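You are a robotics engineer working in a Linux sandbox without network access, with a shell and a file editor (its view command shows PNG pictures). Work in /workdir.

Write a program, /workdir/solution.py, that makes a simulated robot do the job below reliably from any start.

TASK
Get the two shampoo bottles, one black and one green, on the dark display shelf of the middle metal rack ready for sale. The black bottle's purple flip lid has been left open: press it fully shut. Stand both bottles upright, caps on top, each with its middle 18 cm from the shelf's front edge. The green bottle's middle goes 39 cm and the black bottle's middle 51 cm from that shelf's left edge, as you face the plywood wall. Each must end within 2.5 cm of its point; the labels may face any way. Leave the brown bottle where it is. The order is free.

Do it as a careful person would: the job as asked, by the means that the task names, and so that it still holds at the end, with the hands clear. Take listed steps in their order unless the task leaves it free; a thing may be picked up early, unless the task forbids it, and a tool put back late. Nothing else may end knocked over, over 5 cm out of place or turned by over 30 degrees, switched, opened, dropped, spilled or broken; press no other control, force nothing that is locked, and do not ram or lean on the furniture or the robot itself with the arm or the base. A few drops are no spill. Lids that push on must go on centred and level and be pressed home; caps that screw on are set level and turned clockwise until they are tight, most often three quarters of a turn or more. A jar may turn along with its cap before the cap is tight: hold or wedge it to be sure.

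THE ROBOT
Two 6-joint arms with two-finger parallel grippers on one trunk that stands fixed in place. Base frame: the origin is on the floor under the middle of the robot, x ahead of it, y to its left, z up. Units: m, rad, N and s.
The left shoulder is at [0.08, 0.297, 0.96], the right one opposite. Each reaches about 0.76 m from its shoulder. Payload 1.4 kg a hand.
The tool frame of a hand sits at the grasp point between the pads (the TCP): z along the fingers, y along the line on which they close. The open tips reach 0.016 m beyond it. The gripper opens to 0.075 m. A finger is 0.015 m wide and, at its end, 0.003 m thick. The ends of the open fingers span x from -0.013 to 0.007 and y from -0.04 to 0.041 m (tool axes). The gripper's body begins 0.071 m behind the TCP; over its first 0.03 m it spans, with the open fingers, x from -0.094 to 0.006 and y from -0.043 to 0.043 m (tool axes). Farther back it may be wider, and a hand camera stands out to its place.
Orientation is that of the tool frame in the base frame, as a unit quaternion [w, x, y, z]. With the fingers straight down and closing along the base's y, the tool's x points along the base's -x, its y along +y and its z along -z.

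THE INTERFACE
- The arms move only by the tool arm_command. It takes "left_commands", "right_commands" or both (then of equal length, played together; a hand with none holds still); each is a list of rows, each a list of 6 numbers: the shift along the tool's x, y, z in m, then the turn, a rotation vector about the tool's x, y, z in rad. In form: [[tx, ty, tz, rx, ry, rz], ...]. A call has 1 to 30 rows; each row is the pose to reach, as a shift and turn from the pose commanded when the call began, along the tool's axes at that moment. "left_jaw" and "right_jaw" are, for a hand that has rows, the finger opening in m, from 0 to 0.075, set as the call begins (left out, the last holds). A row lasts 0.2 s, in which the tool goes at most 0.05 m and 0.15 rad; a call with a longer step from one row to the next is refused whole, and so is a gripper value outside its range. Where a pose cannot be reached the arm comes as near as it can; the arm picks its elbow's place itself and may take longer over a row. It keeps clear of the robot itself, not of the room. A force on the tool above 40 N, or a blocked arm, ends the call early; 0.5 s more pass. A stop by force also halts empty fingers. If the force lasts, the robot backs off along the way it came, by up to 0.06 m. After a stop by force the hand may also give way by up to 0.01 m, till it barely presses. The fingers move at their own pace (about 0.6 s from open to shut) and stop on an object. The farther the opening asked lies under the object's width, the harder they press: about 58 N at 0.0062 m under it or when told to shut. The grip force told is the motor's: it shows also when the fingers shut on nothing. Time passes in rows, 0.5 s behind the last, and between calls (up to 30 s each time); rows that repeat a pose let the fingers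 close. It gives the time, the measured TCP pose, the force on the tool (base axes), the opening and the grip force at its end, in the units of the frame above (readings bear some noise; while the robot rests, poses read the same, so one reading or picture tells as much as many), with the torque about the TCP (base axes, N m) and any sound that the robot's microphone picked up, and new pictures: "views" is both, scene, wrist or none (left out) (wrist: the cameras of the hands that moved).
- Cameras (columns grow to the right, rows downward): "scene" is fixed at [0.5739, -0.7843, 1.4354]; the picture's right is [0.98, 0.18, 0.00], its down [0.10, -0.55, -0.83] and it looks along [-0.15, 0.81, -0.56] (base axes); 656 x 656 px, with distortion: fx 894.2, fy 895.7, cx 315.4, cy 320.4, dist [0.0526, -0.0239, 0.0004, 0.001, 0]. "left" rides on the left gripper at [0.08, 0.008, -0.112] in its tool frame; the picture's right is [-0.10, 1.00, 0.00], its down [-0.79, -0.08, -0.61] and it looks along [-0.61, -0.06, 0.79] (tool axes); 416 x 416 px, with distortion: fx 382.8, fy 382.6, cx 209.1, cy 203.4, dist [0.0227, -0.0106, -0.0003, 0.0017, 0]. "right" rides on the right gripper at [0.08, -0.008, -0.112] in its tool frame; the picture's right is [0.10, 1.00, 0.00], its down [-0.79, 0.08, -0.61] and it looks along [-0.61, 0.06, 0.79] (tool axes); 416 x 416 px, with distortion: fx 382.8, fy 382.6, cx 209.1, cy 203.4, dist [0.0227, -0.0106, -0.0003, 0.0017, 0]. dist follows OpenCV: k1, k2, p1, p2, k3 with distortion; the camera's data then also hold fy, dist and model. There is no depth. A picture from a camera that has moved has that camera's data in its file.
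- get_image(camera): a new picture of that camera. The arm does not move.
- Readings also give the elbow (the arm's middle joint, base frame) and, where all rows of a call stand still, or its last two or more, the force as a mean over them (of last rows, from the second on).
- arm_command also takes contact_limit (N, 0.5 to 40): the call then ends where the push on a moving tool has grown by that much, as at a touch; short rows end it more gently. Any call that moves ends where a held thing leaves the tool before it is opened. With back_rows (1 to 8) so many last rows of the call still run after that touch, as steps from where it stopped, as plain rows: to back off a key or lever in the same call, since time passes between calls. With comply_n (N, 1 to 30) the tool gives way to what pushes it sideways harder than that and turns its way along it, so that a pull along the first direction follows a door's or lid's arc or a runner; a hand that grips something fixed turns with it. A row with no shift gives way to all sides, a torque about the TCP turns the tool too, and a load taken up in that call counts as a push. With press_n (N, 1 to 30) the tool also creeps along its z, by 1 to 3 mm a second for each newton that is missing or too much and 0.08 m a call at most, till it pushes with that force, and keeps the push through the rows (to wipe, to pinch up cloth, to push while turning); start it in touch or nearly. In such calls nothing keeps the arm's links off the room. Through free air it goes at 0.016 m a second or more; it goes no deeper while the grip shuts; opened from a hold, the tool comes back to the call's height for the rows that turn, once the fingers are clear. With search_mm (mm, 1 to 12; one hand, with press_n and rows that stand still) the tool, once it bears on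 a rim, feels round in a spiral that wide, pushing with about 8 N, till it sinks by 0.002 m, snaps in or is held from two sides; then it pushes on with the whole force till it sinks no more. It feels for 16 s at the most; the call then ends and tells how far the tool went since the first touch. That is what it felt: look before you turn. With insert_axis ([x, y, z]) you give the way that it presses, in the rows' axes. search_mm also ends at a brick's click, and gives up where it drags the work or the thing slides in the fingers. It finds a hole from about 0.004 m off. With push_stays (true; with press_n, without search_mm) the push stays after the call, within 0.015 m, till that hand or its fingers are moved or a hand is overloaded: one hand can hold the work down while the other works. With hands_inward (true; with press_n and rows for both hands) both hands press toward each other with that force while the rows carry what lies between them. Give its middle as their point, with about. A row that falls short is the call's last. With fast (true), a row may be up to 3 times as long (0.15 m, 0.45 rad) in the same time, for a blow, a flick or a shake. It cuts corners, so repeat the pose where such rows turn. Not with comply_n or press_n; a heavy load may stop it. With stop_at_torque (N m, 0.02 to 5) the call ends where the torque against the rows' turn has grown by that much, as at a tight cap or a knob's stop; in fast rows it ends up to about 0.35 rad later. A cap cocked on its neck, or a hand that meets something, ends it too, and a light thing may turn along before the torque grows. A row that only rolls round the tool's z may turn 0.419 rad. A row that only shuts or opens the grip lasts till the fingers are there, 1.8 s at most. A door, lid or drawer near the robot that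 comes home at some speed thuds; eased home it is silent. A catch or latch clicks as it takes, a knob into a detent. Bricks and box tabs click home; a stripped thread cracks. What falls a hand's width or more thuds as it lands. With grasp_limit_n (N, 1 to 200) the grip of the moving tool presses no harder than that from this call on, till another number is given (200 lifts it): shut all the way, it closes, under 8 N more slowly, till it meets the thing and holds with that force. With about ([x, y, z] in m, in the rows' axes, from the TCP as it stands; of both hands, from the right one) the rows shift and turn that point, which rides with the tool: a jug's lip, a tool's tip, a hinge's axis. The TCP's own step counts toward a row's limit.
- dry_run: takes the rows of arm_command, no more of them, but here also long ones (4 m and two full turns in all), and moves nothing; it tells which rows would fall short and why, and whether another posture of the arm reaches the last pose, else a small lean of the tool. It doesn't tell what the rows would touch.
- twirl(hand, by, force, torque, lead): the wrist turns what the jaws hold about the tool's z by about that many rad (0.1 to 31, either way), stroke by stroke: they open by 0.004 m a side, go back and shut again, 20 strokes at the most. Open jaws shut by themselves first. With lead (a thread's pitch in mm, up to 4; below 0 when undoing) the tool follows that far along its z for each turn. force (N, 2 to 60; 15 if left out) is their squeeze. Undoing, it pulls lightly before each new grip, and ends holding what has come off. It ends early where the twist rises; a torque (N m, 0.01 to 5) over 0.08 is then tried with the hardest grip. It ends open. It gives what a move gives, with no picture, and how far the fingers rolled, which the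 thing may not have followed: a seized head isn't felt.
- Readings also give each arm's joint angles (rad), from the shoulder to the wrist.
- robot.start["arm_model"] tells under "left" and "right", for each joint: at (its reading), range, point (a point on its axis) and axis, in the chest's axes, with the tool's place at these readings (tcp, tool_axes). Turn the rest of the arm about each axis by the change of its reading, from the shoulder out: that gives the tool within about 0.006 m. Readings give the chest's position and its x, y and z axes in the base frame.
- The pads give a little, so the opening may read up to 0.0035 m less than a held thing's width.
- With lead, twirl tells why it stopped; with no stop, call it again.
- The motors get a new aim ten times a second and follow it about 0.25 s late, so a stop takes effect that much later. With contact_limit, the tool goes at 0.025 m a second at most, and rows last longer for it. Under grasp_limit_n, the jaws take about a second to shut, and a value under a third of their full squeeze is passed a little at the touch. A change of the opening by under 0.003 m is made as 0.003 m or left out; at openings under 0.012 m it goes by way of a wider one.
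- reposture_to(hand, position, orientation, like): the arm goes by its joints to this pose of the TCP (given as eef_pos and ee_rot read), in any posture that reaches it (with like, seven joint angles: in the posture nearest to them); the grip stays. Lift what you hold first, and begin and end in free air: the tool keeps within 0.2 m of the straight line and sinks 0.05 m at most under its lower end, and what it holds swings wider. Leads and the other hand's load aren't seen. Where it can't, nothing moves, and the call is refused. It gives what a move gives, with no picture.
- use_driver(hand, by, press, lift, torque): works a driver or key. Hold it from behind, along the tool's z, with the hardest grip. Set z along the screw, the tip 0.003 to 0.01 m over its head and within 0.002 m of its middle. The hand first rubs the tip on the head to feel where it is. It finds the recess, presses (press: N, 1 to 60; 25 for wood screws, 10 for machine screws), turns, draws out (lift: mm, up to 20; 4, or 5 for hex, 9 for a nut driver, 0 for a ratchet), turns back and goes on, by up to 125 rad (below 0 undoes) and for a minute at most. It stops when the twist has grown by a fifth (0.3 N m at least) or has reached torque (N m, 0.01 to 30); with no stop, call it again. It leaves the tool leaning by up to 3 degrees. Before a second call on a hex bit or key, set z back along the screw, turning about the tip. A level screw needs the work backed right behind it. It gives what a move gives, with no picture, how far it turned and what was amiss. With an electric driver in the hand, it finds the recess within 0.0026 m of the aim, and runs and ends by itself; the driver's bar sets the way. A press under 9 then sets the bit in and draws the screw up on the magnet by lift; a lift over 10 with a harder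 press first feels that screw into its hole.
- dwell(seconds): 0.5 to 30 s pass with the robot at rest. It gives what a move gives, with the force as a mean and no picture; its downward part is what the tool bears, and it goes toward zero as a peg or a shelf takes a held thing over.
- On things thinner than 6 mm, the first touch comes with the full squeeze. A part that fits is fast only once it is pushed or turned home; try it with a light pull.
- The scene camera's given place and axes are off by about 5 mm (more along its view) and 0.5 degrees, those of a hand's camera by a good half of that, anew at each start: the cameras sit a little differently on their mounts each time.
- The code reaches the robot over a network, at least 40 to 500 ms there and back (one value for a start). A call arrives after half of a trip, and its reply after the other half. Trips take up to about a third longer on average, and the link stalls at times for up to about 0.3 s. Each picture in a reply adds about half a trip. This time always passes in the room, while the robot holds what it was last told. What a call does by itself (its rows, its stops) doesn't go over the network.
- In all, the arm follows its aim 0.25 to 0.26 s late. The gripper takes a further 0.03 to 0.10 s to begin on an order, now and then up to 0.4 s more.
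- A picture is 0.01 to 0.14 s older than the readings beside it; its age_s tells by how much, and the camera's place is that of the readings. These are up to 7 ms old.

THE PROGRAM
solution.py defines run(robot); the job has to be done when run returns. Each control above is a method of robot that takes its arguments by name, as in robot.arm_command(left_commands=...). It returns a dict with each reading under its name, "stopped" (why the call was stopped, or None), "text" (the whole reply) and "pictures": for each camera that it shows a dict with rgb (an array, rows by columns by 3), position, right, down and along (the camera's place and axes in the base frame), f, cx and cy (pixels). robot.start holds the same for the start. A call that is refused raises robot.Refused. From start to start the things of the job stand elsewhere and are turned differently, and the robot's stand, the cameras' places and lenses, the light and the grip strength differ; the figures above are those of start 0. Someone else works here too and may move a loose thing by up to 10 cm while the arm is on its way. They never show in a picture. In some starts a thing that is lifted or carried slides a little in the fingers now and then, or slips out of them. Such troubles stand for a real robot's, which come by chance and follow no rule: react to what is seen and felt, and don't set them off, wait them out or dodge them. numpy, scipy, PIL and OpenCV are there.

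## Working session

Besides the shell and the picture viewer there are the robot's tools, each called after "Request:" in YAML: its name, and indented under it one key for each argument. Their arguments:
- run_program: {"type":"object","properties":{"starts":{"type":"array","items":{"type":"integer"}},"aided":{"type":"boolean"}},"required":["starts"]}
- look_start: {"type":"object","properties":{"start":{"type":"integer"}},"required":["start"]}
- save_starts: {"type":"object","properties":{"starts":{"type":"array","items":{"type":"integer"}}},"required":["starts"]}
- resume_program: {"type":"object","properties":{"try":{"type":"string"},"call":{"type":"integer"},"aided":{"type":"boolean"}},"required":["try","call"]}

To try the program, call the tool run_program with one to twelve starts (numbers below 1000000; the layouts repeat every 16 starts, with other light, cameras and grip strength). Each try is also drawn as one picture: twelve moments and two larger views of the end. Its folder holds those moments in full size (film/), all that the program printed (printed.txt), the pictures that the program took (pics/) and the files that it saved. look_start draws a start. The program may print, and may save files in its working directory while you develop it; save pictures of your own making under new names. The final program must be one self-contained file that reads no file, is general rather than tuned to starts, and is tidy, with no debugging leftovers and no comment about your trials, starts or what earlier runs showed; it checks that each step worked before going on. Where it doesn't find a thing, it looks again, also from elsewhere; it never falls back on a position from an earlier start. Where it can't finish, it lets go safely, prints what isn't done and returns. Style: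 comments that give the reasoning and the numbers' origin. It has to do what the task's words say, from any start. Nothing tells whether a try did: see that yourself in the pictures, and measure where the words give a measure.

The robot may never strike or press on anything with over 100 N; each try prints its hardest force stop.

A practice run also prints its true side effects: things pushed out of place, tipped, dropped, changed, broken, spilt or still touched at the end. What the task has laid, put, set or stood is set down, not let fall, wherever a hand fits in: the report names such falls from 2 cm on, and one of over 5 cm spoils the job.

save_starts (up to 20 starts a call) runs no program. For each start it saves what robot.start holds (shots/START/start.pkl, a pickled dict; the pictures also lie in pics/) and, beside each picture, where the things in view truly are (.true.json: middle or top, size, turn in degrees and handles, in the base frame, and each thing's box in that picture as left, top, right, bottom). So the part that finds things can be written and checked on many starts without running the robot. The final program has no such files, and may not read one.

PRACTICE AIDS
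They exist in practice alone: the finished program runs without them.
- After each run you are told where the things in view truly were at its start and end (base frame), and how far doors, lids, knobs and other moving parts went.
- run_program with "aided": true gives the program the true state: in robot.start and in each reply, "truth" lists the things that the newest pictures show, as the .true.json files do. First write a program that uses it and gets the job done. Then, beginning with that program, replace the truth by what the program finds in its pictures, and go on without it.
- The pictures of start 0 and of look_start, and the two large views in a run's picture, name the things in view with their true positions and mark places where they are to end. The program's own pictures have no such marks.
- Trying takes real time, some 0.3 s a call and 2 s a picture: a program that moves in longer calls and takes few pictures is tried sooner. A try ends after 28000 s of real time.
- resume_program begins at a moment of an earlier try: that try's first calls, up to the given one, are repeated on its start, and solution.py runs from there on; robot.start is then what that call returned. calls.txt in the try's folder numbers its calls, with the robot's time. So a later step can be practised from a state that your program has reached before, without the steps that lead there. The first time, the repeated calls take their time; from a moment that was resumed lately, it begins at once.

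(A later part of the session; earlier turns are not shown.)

```bash
cd /workdir; grep -h "heard=" runs/01[5-7]*/dev.txt | sed 's/.*STOP/STOP/' | sort | uniq -c; grep -h " press[0-9]" runs/01[1-7]*/dev.txt | awk '{print $2}' | sort | uniq -c | tr '\n' ' '; echo; awk 'length>120{print FILENAME":"FNR": "length}' src/[a-f]_*.py | tr '\n' ' '; echo; python3 -m pyflakes --version; python3 -m pycodestyle --version; cat src/f_job.py
```

```text
     24 STOP=None heard=click
      3 press12       3 press15       2 press18       1 press21      10 press6      15 press9 
src/b_vision.py:31: 125 src/b_vision.py:32: 129 src/b_vision.py:59: 129 src/c_world.py:152: 123 src/c_world.py:171: 148 src/c_world.py:218: 134 src/c_world.py:251: 121 src/c_world.py:283: 128 src/d_hands.py:61: 127 src/e_plans.py:7: 125 src/e_plans.py:111: 124 src/e_plans.py:144: 133 src/e_plans.py:163: 140 src/f_job.py:47: 130 src/f_job.py:56: 130 src/f_job.py:63: 128 src/f_job.py:80: 142 src/f_job.py:82: 131 src/f_job.py:187: 122 src/f_job.py:190: 127 src/f_job.py:194: 150 src/f_job.py:197: 135 src/f_job.py:237: 139 


# ---------------------------------------------------------------------------- the job

class Job:
    ON_SPOT = 0.013  # about half of what the task allows, the rest being left to the pictures' error
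    WEIGHT = 3.6     # N, a first guess for a full bottle
    SQUEEZE = 40     # N: keeps a bottle from swinging between the pads, and does it no harm
    ROUNDS = 24      # steps in all: three are needed, the rest is for slips and for things being moved

    def __init__(self, robot):
        self.world = World({side: Chain(robot.start, side) for side in SIDES})
        self.hands = {side: Hand(robot, self.world, side) for side in SIDES}
        self.plan = Planner(self.world, self.hands)
        self.surveyed, self.lid_shut, self.lid_tries = False, False, 0
        self.failed_grips = []
        self.in_view = set()  # the bottles seen since a hand last worked in the rack

    # -- looking

    def way(self, hand, opening, *goals):
        """The way to the first of the goals that the empty hand can get to."""
        for goal in goals:
            way = self.plan.way(hand, goal, opening)
            if way:
                return way
        raise Setback(f"the {hand.side} hand has no clear way to {goals[0][:3, 3].round(2)}")

    def look_from(self, hand, goal):
        return hand.look(*self.way(hand, WIDE, goal), opening=WIDE)

    def survey(self):
        """Finds the rack and the bottles from just before the robot, where the hands are clear of any rack."""
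        world, pictures = self.world, []
        world.reset(AT["black"][[LID_ANGLE]], 80 * DEG, 0.5)
        for hand in self.hands.values():
            hand.go(frame((0.24, hand.pose[1, 3], 1.0), hand.pose[:3, :3]), opening=WIDE)
        for (pitch, inward), (side, sign) in itertools.product(((38, 0), (14, 0), (12, 28)), SIDES.items()):
            self.hands[side].look(hand_pose((0.24, sign * 0.2, 0.98), pitch * DEG, -sign * inward * DEG))
            pictures.append(self.hands[side].picture)
        world.search_posts(pictures)
        for inward in (3, 12, 22):
            for count, (side, sign) in zip(world.rack_points[1:], SIDES.items()):
                if count < 25:
                    post = place(world.pose("rack"), (SHELF_DEPTH, sign * POST_INNER, 0))
                    bearing = np.arctan2(post[1] - sign * 0.2, post[0] - 0.12)
                    self.look_from(self.hands[side], hand_pose((0.23, sign * 0.2, 0.98), 32 * DEG, bearing - sign * inward * DEG))
        if world.rack_points[0] < 60 or min(world.rack_points[1:]) < 15:
            raise Setback("the rack's rear edge and posts were not found")
        self.surveyed = True

    def overlook(self, hand, point, side=0.28):
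        """Looks at a point of the shelf from outside the rack, where the hand leaves the other one room."""
        position = np.array([0.21, SIDES[hand.side] * side, 1.0])
        camera = position + (-0.1, 0, 0)
        return self.look_from(hand, hand_pose(position, 14 * DEG, np.arctan2(*(point - camera)[1::-1]) + SIDES[hand.side] * 0.08))

    def overview(self):
        """Takes both hands out of the rack and looks till both bottles have been seen."""
        rack, self.in_view = self.world.pose("rack"), set()
        for hand in sorted(self.hands.values(), key=lambda hand: -hand.pose[0, 3]):
            self.in_view |= self.overlook(hand, place(rack, (0.15, 0, 0)))
        for (side, y), hand in itertools.product(((0.28, 0.22), (0.28, -0.22), (0.17, 0.1), (0.17, -0.1)), self.hands.values()):
            if self.in_view >= set(SPOTS):
                return
            self.in_view |= self.overlook(hand, place(rack, (0.15, SIDES[hand.side] * y, 0)), side)

    def sight(self, hand, name, before, *goals, step=SLOW):
        """Goes on and checks with a new picture that a bottle still stands where the step was planned for."""
        hand.look(*goals, step=step)
        change = twist_to(self.world.pose(name), before)
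        if name not in self.world.known or np.linalg.norm(change[:2]) > 0.015 or abs(change[5]) > 0.2:
            raise Setback(f"the {name} bottle is not where it was")

    # -- the lid

    def lid_hand(self):
        """The hand, and its axes in the bottle's frame, that get at the lid from most nearly above."""
        bottle = self.world.pose("black")
        for pitch, side, turn in itertools.product(range(12, 50, 7), sorted(SIDES, key=lambda side: -SIDES[side] * bottle[1, 3]), (0, np.pi)):
            hand, axes = self.hands[side], hand_pose(0, pitch * DEG, turn)[:3, :3]
            poses = [bottle @ frame((0, y, z) - axes @ TIP, axes) for y, z in ((.045, .27), (.045, .235), (-.01, .23), (-.01, .2))]
            boxes = self.plan.furniture(hand) + self.plan.bottles(but="black")
            if self.plan.reaches(hand, poses) and gaps(poses[:3], hand_points(0), boxes).min() > 0.008:
                return hand, axes
        return None, None

    def shut_lid(self, hand, axes):
        """Folds the lid over with the shut fingers and presses it down till it clicks."""
        world, lid = self.world, AT["black"][[LID_ANGLE]]
        before = world.pose("black")

        def tip_at(y, z, x=0.0):
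            return world.pose("black") @ frame((x, y, z) - axes @ TIP, axes)

        views = [tip_at(y, .29, -back * np.sign(axes[0, 2])) for y, back in ((.01, .08), (.01, .04), (.045, 0))]
        hand.go(*self.way(hand, 0, *views), opening=0)
        self.sight(hand, "black", before)
        note('lid view', hand, 'black')
        if world.x[lid] > 25 * DEG:
            # The lid stands 35 mm above its hinge. Pushed near its end it folds; pushed in its
            # lower half it would tip the bottle, so the tip's height is checked with a picture.
            hand.go(*self.way(hand, 0, tip_at(.045, .27)))
            self.sight(hand, "black", before, tip_at(.045, .239))
            hand.trim(tip_at(.045, .239))
            note('prefold', hand, 'black', tip_at(.045, .239))
            world.reset(lid, 55 * DEG, 0.5)
            self.sight(hand, "black", before, tip_at(.012, .239), step=CREEP)
            note('fold1', hand, 'black', tip_at(.012, .239))
            if world.x[lid] > 72 * DEG:
                hand.go(tip_at(.03, .245), tip_at(.03, .27), step=CREEP)
                raise Setback("the lid did not fold")
            world.reset(lid, 15 * DEG, 0.2)
            self.sight(hand, "black", before, tip_at(0, .235), tip_at(-.009, .231), step=CREEP)
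        else:
            hand.go(*self.way(hand, 0, tip_at(-.009, .26)))
            self.sight(hand, "black", before, tip_at(-.009, .234))
        note('fold2', hand, 'black', tip_at(-.009, .231))
        # 9 mm from the middle the push has a good lever, and still passes through the bottle's foot.
        hand.go(tip_at(-.009, .221), step=CREEP)
        rest = hand.aim
        for force in range(6, 38, 3):
            hand.send(between(hand.aim, twisted(rest, hand.give(hand.q, -UP * force, TIP)), 0.005))
            if "click" in (hand.reply.get("heard") or ""):
                self.lid_shut = True
                break
        note(f'press{force}', hand, 'black', tip_at(-.009, .2196))
        hand.send(between(hand.aim, rest, SLOW))
        world.reset(lid, 3 * DEG, 0.1)
        self.sight(hand, "black", before, tip_at(-.009, .26))

    # -- the bottles

    def spot(self, name):
        return place(self.world.pose("rack"), SPOTS[name])

    def miss(self, name):
        return np.linalg.norm((self.world.pose(name)[:3, 3] - self.spot(name))[:2])

    def grasp(self, name, hand, grip, opening, back):
        world, before = self.world, self.world.pose(name)

        def goal(share):
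            return shifted(world.pose(name) @ grip, back * share)

        # A look from over the bottles first, since someone may have moved them.
        above = raised(goal(1), before[2, 3] + 0.27)
        steeper = above @ frame(0, rot([0, min(0.35, np.arccos(-grip[2, 2])), 0]))
        hand.go(*self.way(hand, opening, steeper, above, goal(1)), opening=opening)
        self.sight(hand, name, before)
        hand.go(*self.way(hand, opening, goal(1)), step=2 * SLOW)
        for share in (1, 0.5, 0):
            self.sight(hand, name, before, goal(share))
            hand.trim(goal(share))
            note(f'in{share}', hand, name, goal(share))
            if gaps([goal(share / 2)], hand_points(opening), self.plan.bottles(but=name))[0] < -0.002:
                raise Setback(f"something stands too near the {name} bottle")
        hand.set_fingers(0, grasp_limit_n=self.SQUEEZE)
        if not self.feels(hand, name):
            raise Setback(f"the fingers did not shut on the {name} bottle")
        # The flat pads have centred the bottle and turned it to themselves.
        inner = np.linalg.inv(hand.pose) @ world.pose(name)
        swing = rot([0, rotvec(inner[:3, :3] @ grip[:3, :3])[1], 0])
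        world.hold(hand, name, frame(inner[:3, 3] * (1, 0, 1), swing @ grip[:3, :3].T))
        hand.look()

    @staticmethod
    def feels(hand, name):
        return abs(hand.opening - 2 * BOTTLES[name].half[1]) < 0.007

    def held_at(self, pose):
        """The tool's pose that gives the held bottle this one."""
        return pose @ np.linalg.inv(self.world.held[2])

    def carry(self, name, hand, spot):
        """Carries in legs of 2 cm with a picture after each, so that a bottle that slides down
        onto the shelf is noticed before it has been dragged over."""
        world = self.world
        self.overlook(self.plan.other(hand), (world.pose(name)[:3, 3] + spot) / 2)
        first = np.linalg.inv(world.held[2])
        way = self.plan.carry(hand, name, first, spot)
        if way is None:
            raise Setback(f"the {name} bottle's way is blocked")
        legs, hand.load = along(way, 0.02), self.WEIGHT
        for count, pose in enumerate(legs):
            before, goal = world.held[2], self.held_at(pose)
            if count and gaps(legs[count:count + 3], *self.plan.burden(hand, name, np.linalg.inv(before))).min() < -0.002:
                raise Setback(f"something has come into the {name} bottle's way")
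            hand.look(goal, step=SLOW if count else CREEP)
            note(f'leg{count} tcp{np.linalg.inv(world.held[2])[:3,3]*1000} z{world.x[AT[name][2]]*1000:.1f}', hand, name, goal)
            slid = np.linalg.norm((world.held[2] - before)[:3, 3]) > 0.004
            if slid:
                self.overlook(self.plan.other(hand), world.pose(name)[:3, 3])
                note(f'  slid tcp{np.linalg.inv(world.held[2])[:3,3]*1000} z{world.x[AT[name][2]]*1000:.1f} {world.x[AT[name][3:5]]/DEG}', hand, name)
            grip = np.linalg.inv(world.held[2])
            slip = twist_to(grip, first)
            if not self.feels(hand, name) or abs(slip[0]) > 0.01 or abs(slip[4]) > 0.1 or grip[2, 3] > max(0.192, first[2, 3] + 0.005):
                raise Setback(f"the {name} bottle has slipped in the fingers")
            if slid:
                hand.go(self.held_at(pose), step=CREEP)
            elif count:
                hand.weigh(goal)

    def set_down(self):
        """Stands the held bottle where its foot is, and backs the hand off it."""
        world, (hand, name, _) = self.world, self.world.held
        for _ in range(4):
            x, y, height, *lean, heading = world.figures(hand.pose @ world.held[2])
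            note(f'down z{height*1000:.1f} {np.array(lean)/DEG}', hand, name)
            if not hand.load and np.linalg.norm(lean) < 3 * DEG and height > -0.012:
                break
            # Without its lead for the load the arm sinks till the shelf bears the bottle. A
            # height far under the shelf's means that it still hangs.
            foot = upright((x, y, world.pose("rack")[2, 3] + min(0, height)), heading)
            goal = self.held_at(foot)
            if hand.solve(goal, hand.q)[0] is None:
                goal[:3, :3] = hand.pose[:3, :3]  # with its foot on the shelf it then turns between the pads
            hand.go(hand.toward(goal), step=CREEP)
            hand.load = 0
            hand.look(hand.toward(shifted(goal, -UP * 0.002)), step=CREEP)
            if world.slid:
                self.overlook(self.plan.other(hand), foot[:3, 3])
        self.let_go(hand)

    def let_go(self, hand):
        hand.load = 0
        if self.world.held:
            self.world.release()
        _, opening, back = self.plan.run_in(hand, hand.pose)
        hand.go(hand.pose, step=CREEP)
        hand.set_fingers(opening)
        hand.go(hand.toward(shifted(hand.pose, back)), step=SLOW)

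    def move(self, name, spot):
        """Takes a bottle to a spot, if there is a way. Says whether there was."""
        plan = self.plan.move(name, spot, self.failed_grips)
        print('PLAN', name, plan and (plan[0].side, plan[1][2, 3] * 1000, round(np.arccos(-plan[1][2, 2]) / DEG), plan[2], plan[3] * 1000))
        if plan:
            self.failed_grips.append(plan[:2])
            self.grasp(name, *plan)
            self.failed_grips.clear()
            self.carry(name, plan[0], spot)
            self.set_down()
        return bool(plan)

    # -- the whole

    def undone(self):
        jobs = [] if self.lid_shut else ["the black bottle's lid is not shut"]
        for name in SPOTS:
            if name not in self.in_view:
                jobs.append(f"the {name} bottle is not seen standing on the shelf")
            elif self.miss(name) > self.ON_SPOT:
                jobs.append(f"the {name} bottle stands {100 * self.miss(name):.1f} cm from its spot")
        return jobs

    def step(self):
        """Does the first thing that is left to do and can be done. Says whether there was one."""
        if not self.lid_shut and self.lid_tries < 5 and "black" in self.in_view:
            hand, axes = self.lid_hand()
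            if hand:
                self.lid_tries += 1
                self.shut_lid(hand, axes)
                return True
        waiting = [name for name in ("black", "green") if name in self.in_view and self.miss(name) > self.ON_SPOT]
        if any(self.move(name, self.spot(name)) for name in waiting):
            return True
        # Each may be in the other's way, or out of reach of an arm that reaches its spot.
        rack = self.world.pose("rack")
        return any(self.move(name, place(rack, (x, SPOTS[name][1] * out, 0))) for (x, out), name
                   in itertools.product(((0.09, 1), (0.09, 3), (0.2, 3), (0.09, -1)), waiting)
                   if np.linalg.norm(place(rack, (x, SPOTS[name][1] * out, 0)) - self.world.pose(name)[:3, 3]) > 0.04)

    def recover(self):
        """After a setback: leaves nothing in the fingers and no hand among the bottles."""
        if self.world.held:
            hand, name, _ = self.world.held
            if self.feels(hand, name):
                self.set_down()
            else:
                self.let_go(hand)
        for hand in self.hands.values():
            if self.surveyed and gaps([hand.pose], hand_points(hand.opening), self.plan.bottles())[0] < ROOM:
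                if hand.opening > 0.02:
                    self.let_go(hand)
                else:
                    hand.go(hand.toward(shifted(hand.pose, UP * 0.04)), step=SLOW)

    def work(self):
        for count in range(self.ROUNDS + 3):  # the last rounds only leave things safe
            try:
                self.recover()
                if not self.surveyed:
                    self.survey()
                self.overview()
                if count >= self.ROUNDS or not self.undone() or not self.step():
                    return
            except Setback as setback:
                print(f"Starting the step again: {setback}.")


def run(robot):
    job = Job(robot)
    job.work()
    print("Not done: " + "; ".join(job.undone()) + "." if job.undone() else "Done.")
python3.13: No module named pyflakes
python3.13: No module named pycodestyle
```

```bash
cd /workdir; ls; wc -l src/*; cat mk.sh; cat src/a_geometry.py src/b_vision.py
```

```text
__pycache__
dev
kin.py
mk.sh
pics
runs
shots
show.sh
solution.py
src
start0
tmp
tools.py
  153 src/a_geometry.py
  158 src/b_vision.py
  409 src/c_world.py
  129 src/d_hands.py
  176 src/e_plans.py
  305 src/f_job.py
   62 src/wrap.py
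 1392 total
#!/bin/bash
# usage: mk.sh extra.py... ; builds a development solution.py
cd /workdir; cat src/[a-f]_*.py "$@" src/wrap.py > solution.py; python3 -m py_compile solution.py
"""Shuts the black shampoo bottle's flip lid and stands both bottles on their spots on the shelf.

The arms read their own pose up to 6 degrees and 2 cm wrong, and a bottle this slim tips over
at 9 degrees. So every wrist picture is fitted with a model of the rack and the bottles, and one
filter learns from the fits both where the things stand and how each arm errs. Each step is
planned on that picture of the world and checked with new pictures.

Units are m, rad, N and s. A pose is a 4 x 4 matrix in the base frame; a twist is a shift
followed by a rotation vector.
"""
import itertools

import cv2
import numpy as np

SIDES = {"left": 1, "right": -1}
UP = np.array([0.0, 0.0, 1.0])
DEG = np.pi / 180


class Setback(Exception):
    """A step that did not go as planned, and has to be planned anew."""


# ---------------------------------------------------------------------------- poses

def rot(vector):
    return cv2.Rodrigues(np.array(vector, float))[0]


def rotvec(matrix):
    return cv2.Rodrigues(np.ascontiguousarray(matrix))[0].ravel()


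def frame(position, axes):
    pose = np.eye(4)
    pose[:3, :3], pose[:3, 3] = axes, position
    return pose


def place(pose, points):
    return np.asarray(points, float) @ pose[:3, :3].T + pose[:3, 3]


def shifted(pose, shift):
    return frame(pose[:3, 3] + shift, pose[:3, :3])


def twisted(pose, twist):
    return frame(pose[:3, 3] + twist[:3], rot(twist[3:]) @ pose[:3, :3])


def twist_to(goal, pose):
    return np.r_[goal[:3, 3] - pose[:3, 3], rotvec(goal[:3, :3] @ pose[:3, :3].T)]


def upright(position, heading):
    return frame(position, rot(UP * heading))


def heading_of(pose):
    return np.arctan2(pose[1, 0], pose[0, 0])


def hand_pose(position, pitch, yaw=0.0):
    """Fingers leaning forward from straight down by pitch, heading yaw, closing level."""
    return frame(position, rot(UP * yaw) @ rot([0, -pitch, 0]) @ np.diag([-1.0, 1, -1]))


def read_pose(reply, side):
    w, *axis = reply[side + "_ee_rot"]
    sine = np.linalg.norm(axis)
    return frame(reply[side + "_eef_pos"], rot(np.array(axis) / sine * 2 * np.arctan2(sine, w)))


class Chain:
    """An arm's kinematics, from the robot's own arm model."""
    JOINTS = [0, 1, 3, 4, 5, 6]  # the third of the seven readings belongs to no joint

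    def __init__(self, start, side):
        model = start["arm_model"][side]
        chest = frame(start["chest position"], np.array(start["chest axes"]).T)
        self.rest, self.range = (np.array(model[key])[self.JOINTS] for key in ("at", "range"))
        self.points = place(chest, model["point"])[self.JOINTS]
        self.axes = np.array(model["axis"])[self.JOINTS] @ chest[:3, :3].T
        self.axes /= np.linalg.norm(self.axes, axis=1)[:, None]
        u, _, vt = np.linalg.svd(np.array(model["tool_axes"]).T)
        self.tool = chest @ frame(model["tcp"], u @ vt)

    def forward(self, q):
        """The tool's pose, its twist for each joint's turn, and a point on each joint."""
        link, points, axes = np.eye(4), [], []
        for point, axis, angle in zip(self.points, self.axes, q - self.rest):
            points.append(place(link, point))
            axes.append(link[:3, :3] @ axis)
            turn = rot(axis * angle)
            link = link @ frame(point - turn @ point, turn)
        pose, points, axes = link @ self.tool, np.array(points), np.array(axes)
        return pose, np.vstack([np.cross(axes, pose[:3, 3] - points).T, axes.T]), points

    def inverse(self, pose, q=None, strict=True):
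        """Joint angles that reach the pose; else None or, if not strict, the nearest ones."""
        q = self.rest if q is None else q
        for _ in range(25):
            now, jacobian, _ = self.forward(q)
            miss = twist_to(pose, now)
            if np.abs(miss).max() < 3e-4:
                return q
            step = np.linalg.solve(jacobian.T @ jacobian + 1e-5 * np.eye(6), jacobian.T @ miss)
            q = np.clip(q + step * min(1, 0.5 / np.abs(step).max()), *self.range.T)
        return None if strict else q


# ---------------------------------------------------------------------------- the things

# The rack, measured in pictures. Its frame lies at the middle of the shelf's front edge.
SHELF_WIDTH, SHELF_DEPTH, POST_WIDTH = 0.90, 0.35, 0.04
POST_MIDDLE, POST_INNER = 0.003, 0.4075  # the posts' inner edges show this far either side of their middle
# The spots: 18 cm from the front edge, 39 and 51 cm from the left edge.
SPOTS = {"green": (0.18, SHELF_WIDTH / 2 - 0.39, 0), "black": (0.18, SHELF_WIDTH / 2 - 0.51, 0)}


class Bottle:
    """A bottle as convex parts, each a stack of rounded rings (half length, half width, height)
    in a frame under its middle, with x along its flat faces."""
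    SQUARENESS = 2.75  # the rings are superellipses with this exponent

    def __init__(self, parts, hinge=None):
        self.colours = [colour for colour, _ in parts]
        self.rings = [np.array(rings) for _, rings in parts]
        angle = np.linspace(0, 2 * np.pi, 40, endpoint=False)
        self.parts = [np.vstack([np.c_[self.rim(angle) * (a, b), np.full(40, z)] for a, b, z in rings])
                      for rings in self.rings]
        self.half = np.vstack(self.rings)[:, :2].max(0)
        self.height = np.vstack(self.rings)[:, 2].max()
        self.hinge = None if hinge is None else np.array(hinge)

    @classmethod
    def rim(cls, angle):
        way = np.stack([np.cos(angle), np.sin(angle)], -1)
        return way / np.linalg.norm(way, cls.SQUARENESS, axis=-1, keepdims=True)


# Sizes fitted to the bottles' outlines in wrist pictures. The third part is the flip lid.
BODY, CAP, LID = 0, 1, 2
BOTTLES = {
    "black": Bottle([("black", [(.0292, .0156, 0), (.0330, .0180, .0137), (.0331, .0181, .1835)]),
                     ("purple", [(.0324, .0181, .1835), (.0318, .0177, .211)]),
                     ("purple", [(.0321, .0170, .211), (.0321, .0170, .2196)])], hinge=(0, .018, .211)),
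    "green": Bottle([("green", [(.0265, .0155, 0), (.0316, .0184, .0114), (.0316, .0184, .1874)]),
                     ("beige", [(.0308, .0178, .1874), (.0297, .0168, .2138)])]),
    "brown": Bottle([("brown", [(.0205, .0290, 0), (.0218, .0308, .02), (.0218, .0308, .206), (.0190, .0280, .213)])]),
}


# ---------------------------------------------------------------------------- pictures

def ramp(value, low, high):
    return np.clip((value - low) / (high - low), 0, 1).astype(np.float32)


def sample(image, pixels, beyond=0):
    pixels = pixels.astype(np.float32)
    return cv2.remap(image, pixels[..., 0], pixels[..., 1], cv2.INTER_LINEAR, borderValue=beyond)


def white_balance(rgb):
    """Gains that turn the gripper's rail, which fills a wrist picture's last rows, grey."""
    rail = np.median(rgb[385:, 60:360].reshape(-1, 3), 0) + 4.0
    return (rail[1] / rail).astype(np.float32)


def inside(polygon, pixels, margin):
    """Which pixels lie in a convex polygon grown by the margin."""
    sides = np.roll(polygon, -1, 0) - polygon
    normals = np.c_[sides[:, 1], -sides[:, 0]] / np.maximum(np.linalg.norm(sides, axis=1), 1e-9)[:, None]
    return (pixels @ normals.T - np.sum(polygon * normals, 1)).max(1) < margin


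# A finger's corners in the tool frame, y counted outward from its pad.
FINGER = np.array([(.008, 0, .018), (-.012, 0, .018), (.008, .004, .018), (.008, .020, -.045),
                   (.008, .026, -.075), (.008, 0, -.075), (-.094, 0, -.05), (-.094, .02, -.075)])
# The two edges that outline it in its own hand's pictures, fitted to those pictures.
FINGER_EDGES = {-1: [(-.006, 0, .014), (-.012, 0, .007), (-.021, .0002, -.003), (-.030, .001, -.012), (-.042, .0022, -.022)],
                1: [(.006, .0033, .014), (.006, .0062, -.002), (.006, .0076, -.010), (.006, .0108, -.018), (.006, .0142, -.026)]}


class Picture:
    """A wrist picture, its colours sorted into those of the things, and the readings beside it."""

    def __init__(self, reply, side, gain):
        self.side, self.data = side, reply["pictures"][side]
        self.tool = read_pose(reply, side)
        self.q = np.array(reply[side + "_joint angles"])[Chain.JOINTS]
        self.opening = reply[side + "_finger_gap"]
        axes = np.array([self.data[key] for key in ("right", "down", "along")]).T
        self.mount = np.linalg.inv(self.tool) @ frame(self.data["position"], axes)

        rgb = self.data["rgb"].astype(np.float32)
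        self.tones = np.sqrt(cv2.GaussianBlur(rgb, (0, 0), 0.6) * gain + 4)
        # Log ratios to the green channel do not change with exposure. As (red, blue): gripper
        # (0, 0), plywood (.02, -.3), beige (.13, -.34), brown (.2, -.8), purple (.13, .39),
        # shelf (-.12, .2), black bottle (.1, 0), green bottle below (-1, -1).
        logs = np.log((cv2.GaussianBlur(rgb, (0, 0), 1.0) + 4) * gain)
        light = logs[..., 1]
        red, blue = logs[..., 0] - light, logs[..., 2] - light
        warm = ramp(red + 0.08 * blue, 0.04, 0.08)
        self.colours = {
            "green": ramp(np.minimum(-red, -blue), 0.3, 0.6),
            "beige": warm * ramp(blue, -0.12, -0.24) * ramp(blue, -0.6, -0.5),
            # Both gloss at their outlines and take on some of the plywood's yellow there.
            "black": ramp(red + 0.1 * np.abs(blue), -0.01, 0.05) * ramp(np.abs(blue + 0.12), 0.34, 0.26) * ramp(light, 4.1, 3.7),
            "purple": ramp(red, 0.01, 0.06) * ramp(blue + 0.25 * ramp(light, 4.0, 4.3), 0.16, 0.28),
            "brown": np.maximum(ramp(red, 0.06, 0.12) * ramp(blue, -0.45, -0.58),
                                ramp(red, -0.35, -0.5) * ramp(blue, -0.3, -0.15)),  # with its teal cap
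            "wood": (1 - warm) * ramp(blue, -0.14, -0.22) * ramp(red, -0.15, -0.08) * ramp(light, 3.7, 4.1),
            "shelf": ramp(blue, -0.2, -0.1) * ramp(red, 0.02, -0.02) * ramp(red, -0.45, -0.35),
            "post": ramp(light, 3.7, 3.3),
        }
        self.colours["finger"] = 1 - self.colours["wood"]
        # A label can reach a bottle's outline, and must not be taken for what lies behind it.
        white = ramp(light, 4.1, 4.3) * ramp(np.abs(blue + 0.08), 0.14, 0.10) * ramp(red, -0.12, -0.07)
        for body, label in (("black", "purple"), ("green", "beige")):
            self.colours[body] = np.maximum(self.colours[body], 0.8 * np.maximum(self.colours[label], white))
        self.hidden = np.zeros(light.shape, np.float32)
        self.hidden[313:] = 1  # the gripper's body
        for sign in (1, -1):
            self.hide((FINGER + (0, self.opening / 2, 0)) * (1, sign, 1))

    def hide(self, points):
        """Masks what lies behind a convex thing, given by points in the tool frame."""
        outline = cv2.convexHull(self.project(self.mount, points).astype(np.int32))
        cv2.fillConvexPoly(self.hidden, outline, 1)
        cv2.polylines(self.hidden, [outline], True, 1, 11)

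    def project(self, camera, points):
        seen = (points - camera[:3, 3]) @ camera[:3, :3]
        depth = np.maximum(seen[..., 2], 0.01)
        x, y = np.clip(seen[..., 0] / depth, -1.5, 1.5), np.clip(seen[..., 1] / depth, -1.5, 1.5)
        k1, k2, p1, p2, k3 = self.data["dist"]
        r = x * x + y * y
        grow = 1 + r * (k1 + r * (k2 + r * k3))
        return np.stack([self.data["f"] * (x * grow + 2 * p1 * x * y + p2 * (r + 2 * x * x)) + self.data["cx"],
                         self.data["fy"] * (y * grow + p1 * (r + 2 * y * y) + 2 * p2 * x * y) + self.data["cy"]], -1)

    def shows(self, pixels):
        return sample(self.hidden, np.atleast_3d(pixels.T).T, 1).reshape(pixels.shape[:-1]) < 0.01

    def find_edges(self, pixels, normals, inner, outer, reach):
        """Looks along each normal for the sharpest edge with the inner colour behind it and the
        outer one (None: any other) ahead. Gives which were found, and how many pixels out."""
        band = 10
        steps = np.arange(-reach - band, reach + band + 1)
        line = pixels[:, None] + steps[:, None] * normals[:, None]
        behind = sample(self.colours[inner], line)
        ahead = sample(self.colours[outer], line) if outer else 1 - behind
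        tones, shown = sample(self.tones, line), self.shows(line) | (inner == "finger")
        slope = np.zeros(behind.shape)
        slope[:, 1:-1] = np.linalg.norm(tones[:, 2:] - tones[:, :-2], axis=2)
        at = np.arange(band, len(steps) - band)
        # Ranks rather than means, since print, glare and blur spoil single pixels.
        fits = (np.sort([behind[:, at - d] for d in range(1, 7 if outer else band + 1)], 0)[-2]
                * np.sort([ahead[:, at + d] for d in range(2, 7)], 0)[2 if outer else 1]
                * (shown[:, at - 3] & shown[:, at + 3]))
        peak = (slope[:, at] >= slope[:, at - 1]) & (slope[:, at] > slope[:, at + 1]) & (fits > 0.4)
        score = peak * fits * slope[:, at] * (1 - 0.3 * (steps[at] / (reach + 1)) ** 2)
        rows, best = np.arange(len(pixels)), score.argmax(1) + band
        before, top, after = (slope[rows, best + d] for d in (-1, 0, 1))
        return score.max(1) > 0.3, steps[best] + 0.5 * (before - after) / np.minimum(before - 2 * top + after, -1e-6)

    def normals(self, camera, points, way):
        """The normals of a line in the picture, on the side to which the way in space leads."""
        pixels = self.project(camera, points)
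        along = np.gradient(pixels, axis=0)
        normals = np.c_[along[:, 1], -along[:, 0]] / np.maximum(np.linalg.norm(along, axis=1), 1e-9)[:, None]
        return normals * np.sign(np.sum(normals * (self.project(camera, points + 0.001 * way) - pixels), 1))[:, None]

    def mount_shift(self, doubt):
        """How far the camera sits off its given place, from the fingers' outlines against the plywood."""
        points, normals = [], []
        for sign, (way, corners) in itertools.product((1, -1), FINGER_EDGES.items()):
            line = np.vstack([np.linspace(*ends, 7, endpoint=False) for ends in zip(corners, corners[1:])])
            points.append((line + (0, self.opening / 2, 0)) * (1, sign, 1))
            normals.append(self.normals(self.mount, points[-1], np.array([0, sign * way, 0])))
        points, normals, shift = np.vstack(points), np.vstack(normals), np.zeros(3)
        for reach in (14, 14, 8, 8, 4, 3, 3):
            pixels = self.project(self.mount, points - shift)
            found, out = self.find_edges(pixels, normals, "finger", "wood", reach)
            rows = np.array([np.sum((self.project(self.mount, points - shift - 1e-4 * axis) - pixels) * normals, 1)
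                             for axis in np.eye(3)]) / 1e-4
            weight = found / (1 + (3 * out / reach) ** 2) / 4
            information = rows * weight @ rows.T + np.diag(doubt ** -2)
            shift = shift + np.linalg.solve(information, rows * weight @ out - shift / doubt ** 2)
        return shift, np.sqrt(np.diag(np.linalg.inv(information)))

    def outline(self, camera, pose, points):
        """A convex part's outline: its polygon, and every 4 pixels a point of the part and a normal."""
        pixels = self.project(camera, place(pose, points))
        first = cv2.convexHull(pixels.astype(np.float32), returnPoints=False)[:, 0]
        second = np.roll(first, -1)
        sides = pixels[second] - pixels[first]
        lengths = np.maximum(np.linalg.norm(sides, axis=1), 1e-9)
        starts = np.r_[0, np.cumsum(lengths)]
        along = np.arange(0, starts[-1], 4.0)
        k = np.searchsorted(starts, along, "right") - 1
        # Even steps in the picture are uneven ones in space.
        depth = np.maximum((place(pose, points) - camera[:3, 3]) @ camera[:3, 2], 0.01)
        share = (along - starts[k]) / lengths[k]
        share = (share / depth[second[k]] / (share / depth[second[k]] + (1 - share) / depth[first[k]]))[:, None]
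        return (pixels[first], points[first[k]] * (1 - share) + points[second[k]] * share,
                np.c_[sides[k, 1], -sides[k, 0]] / lengths[k, None])
```

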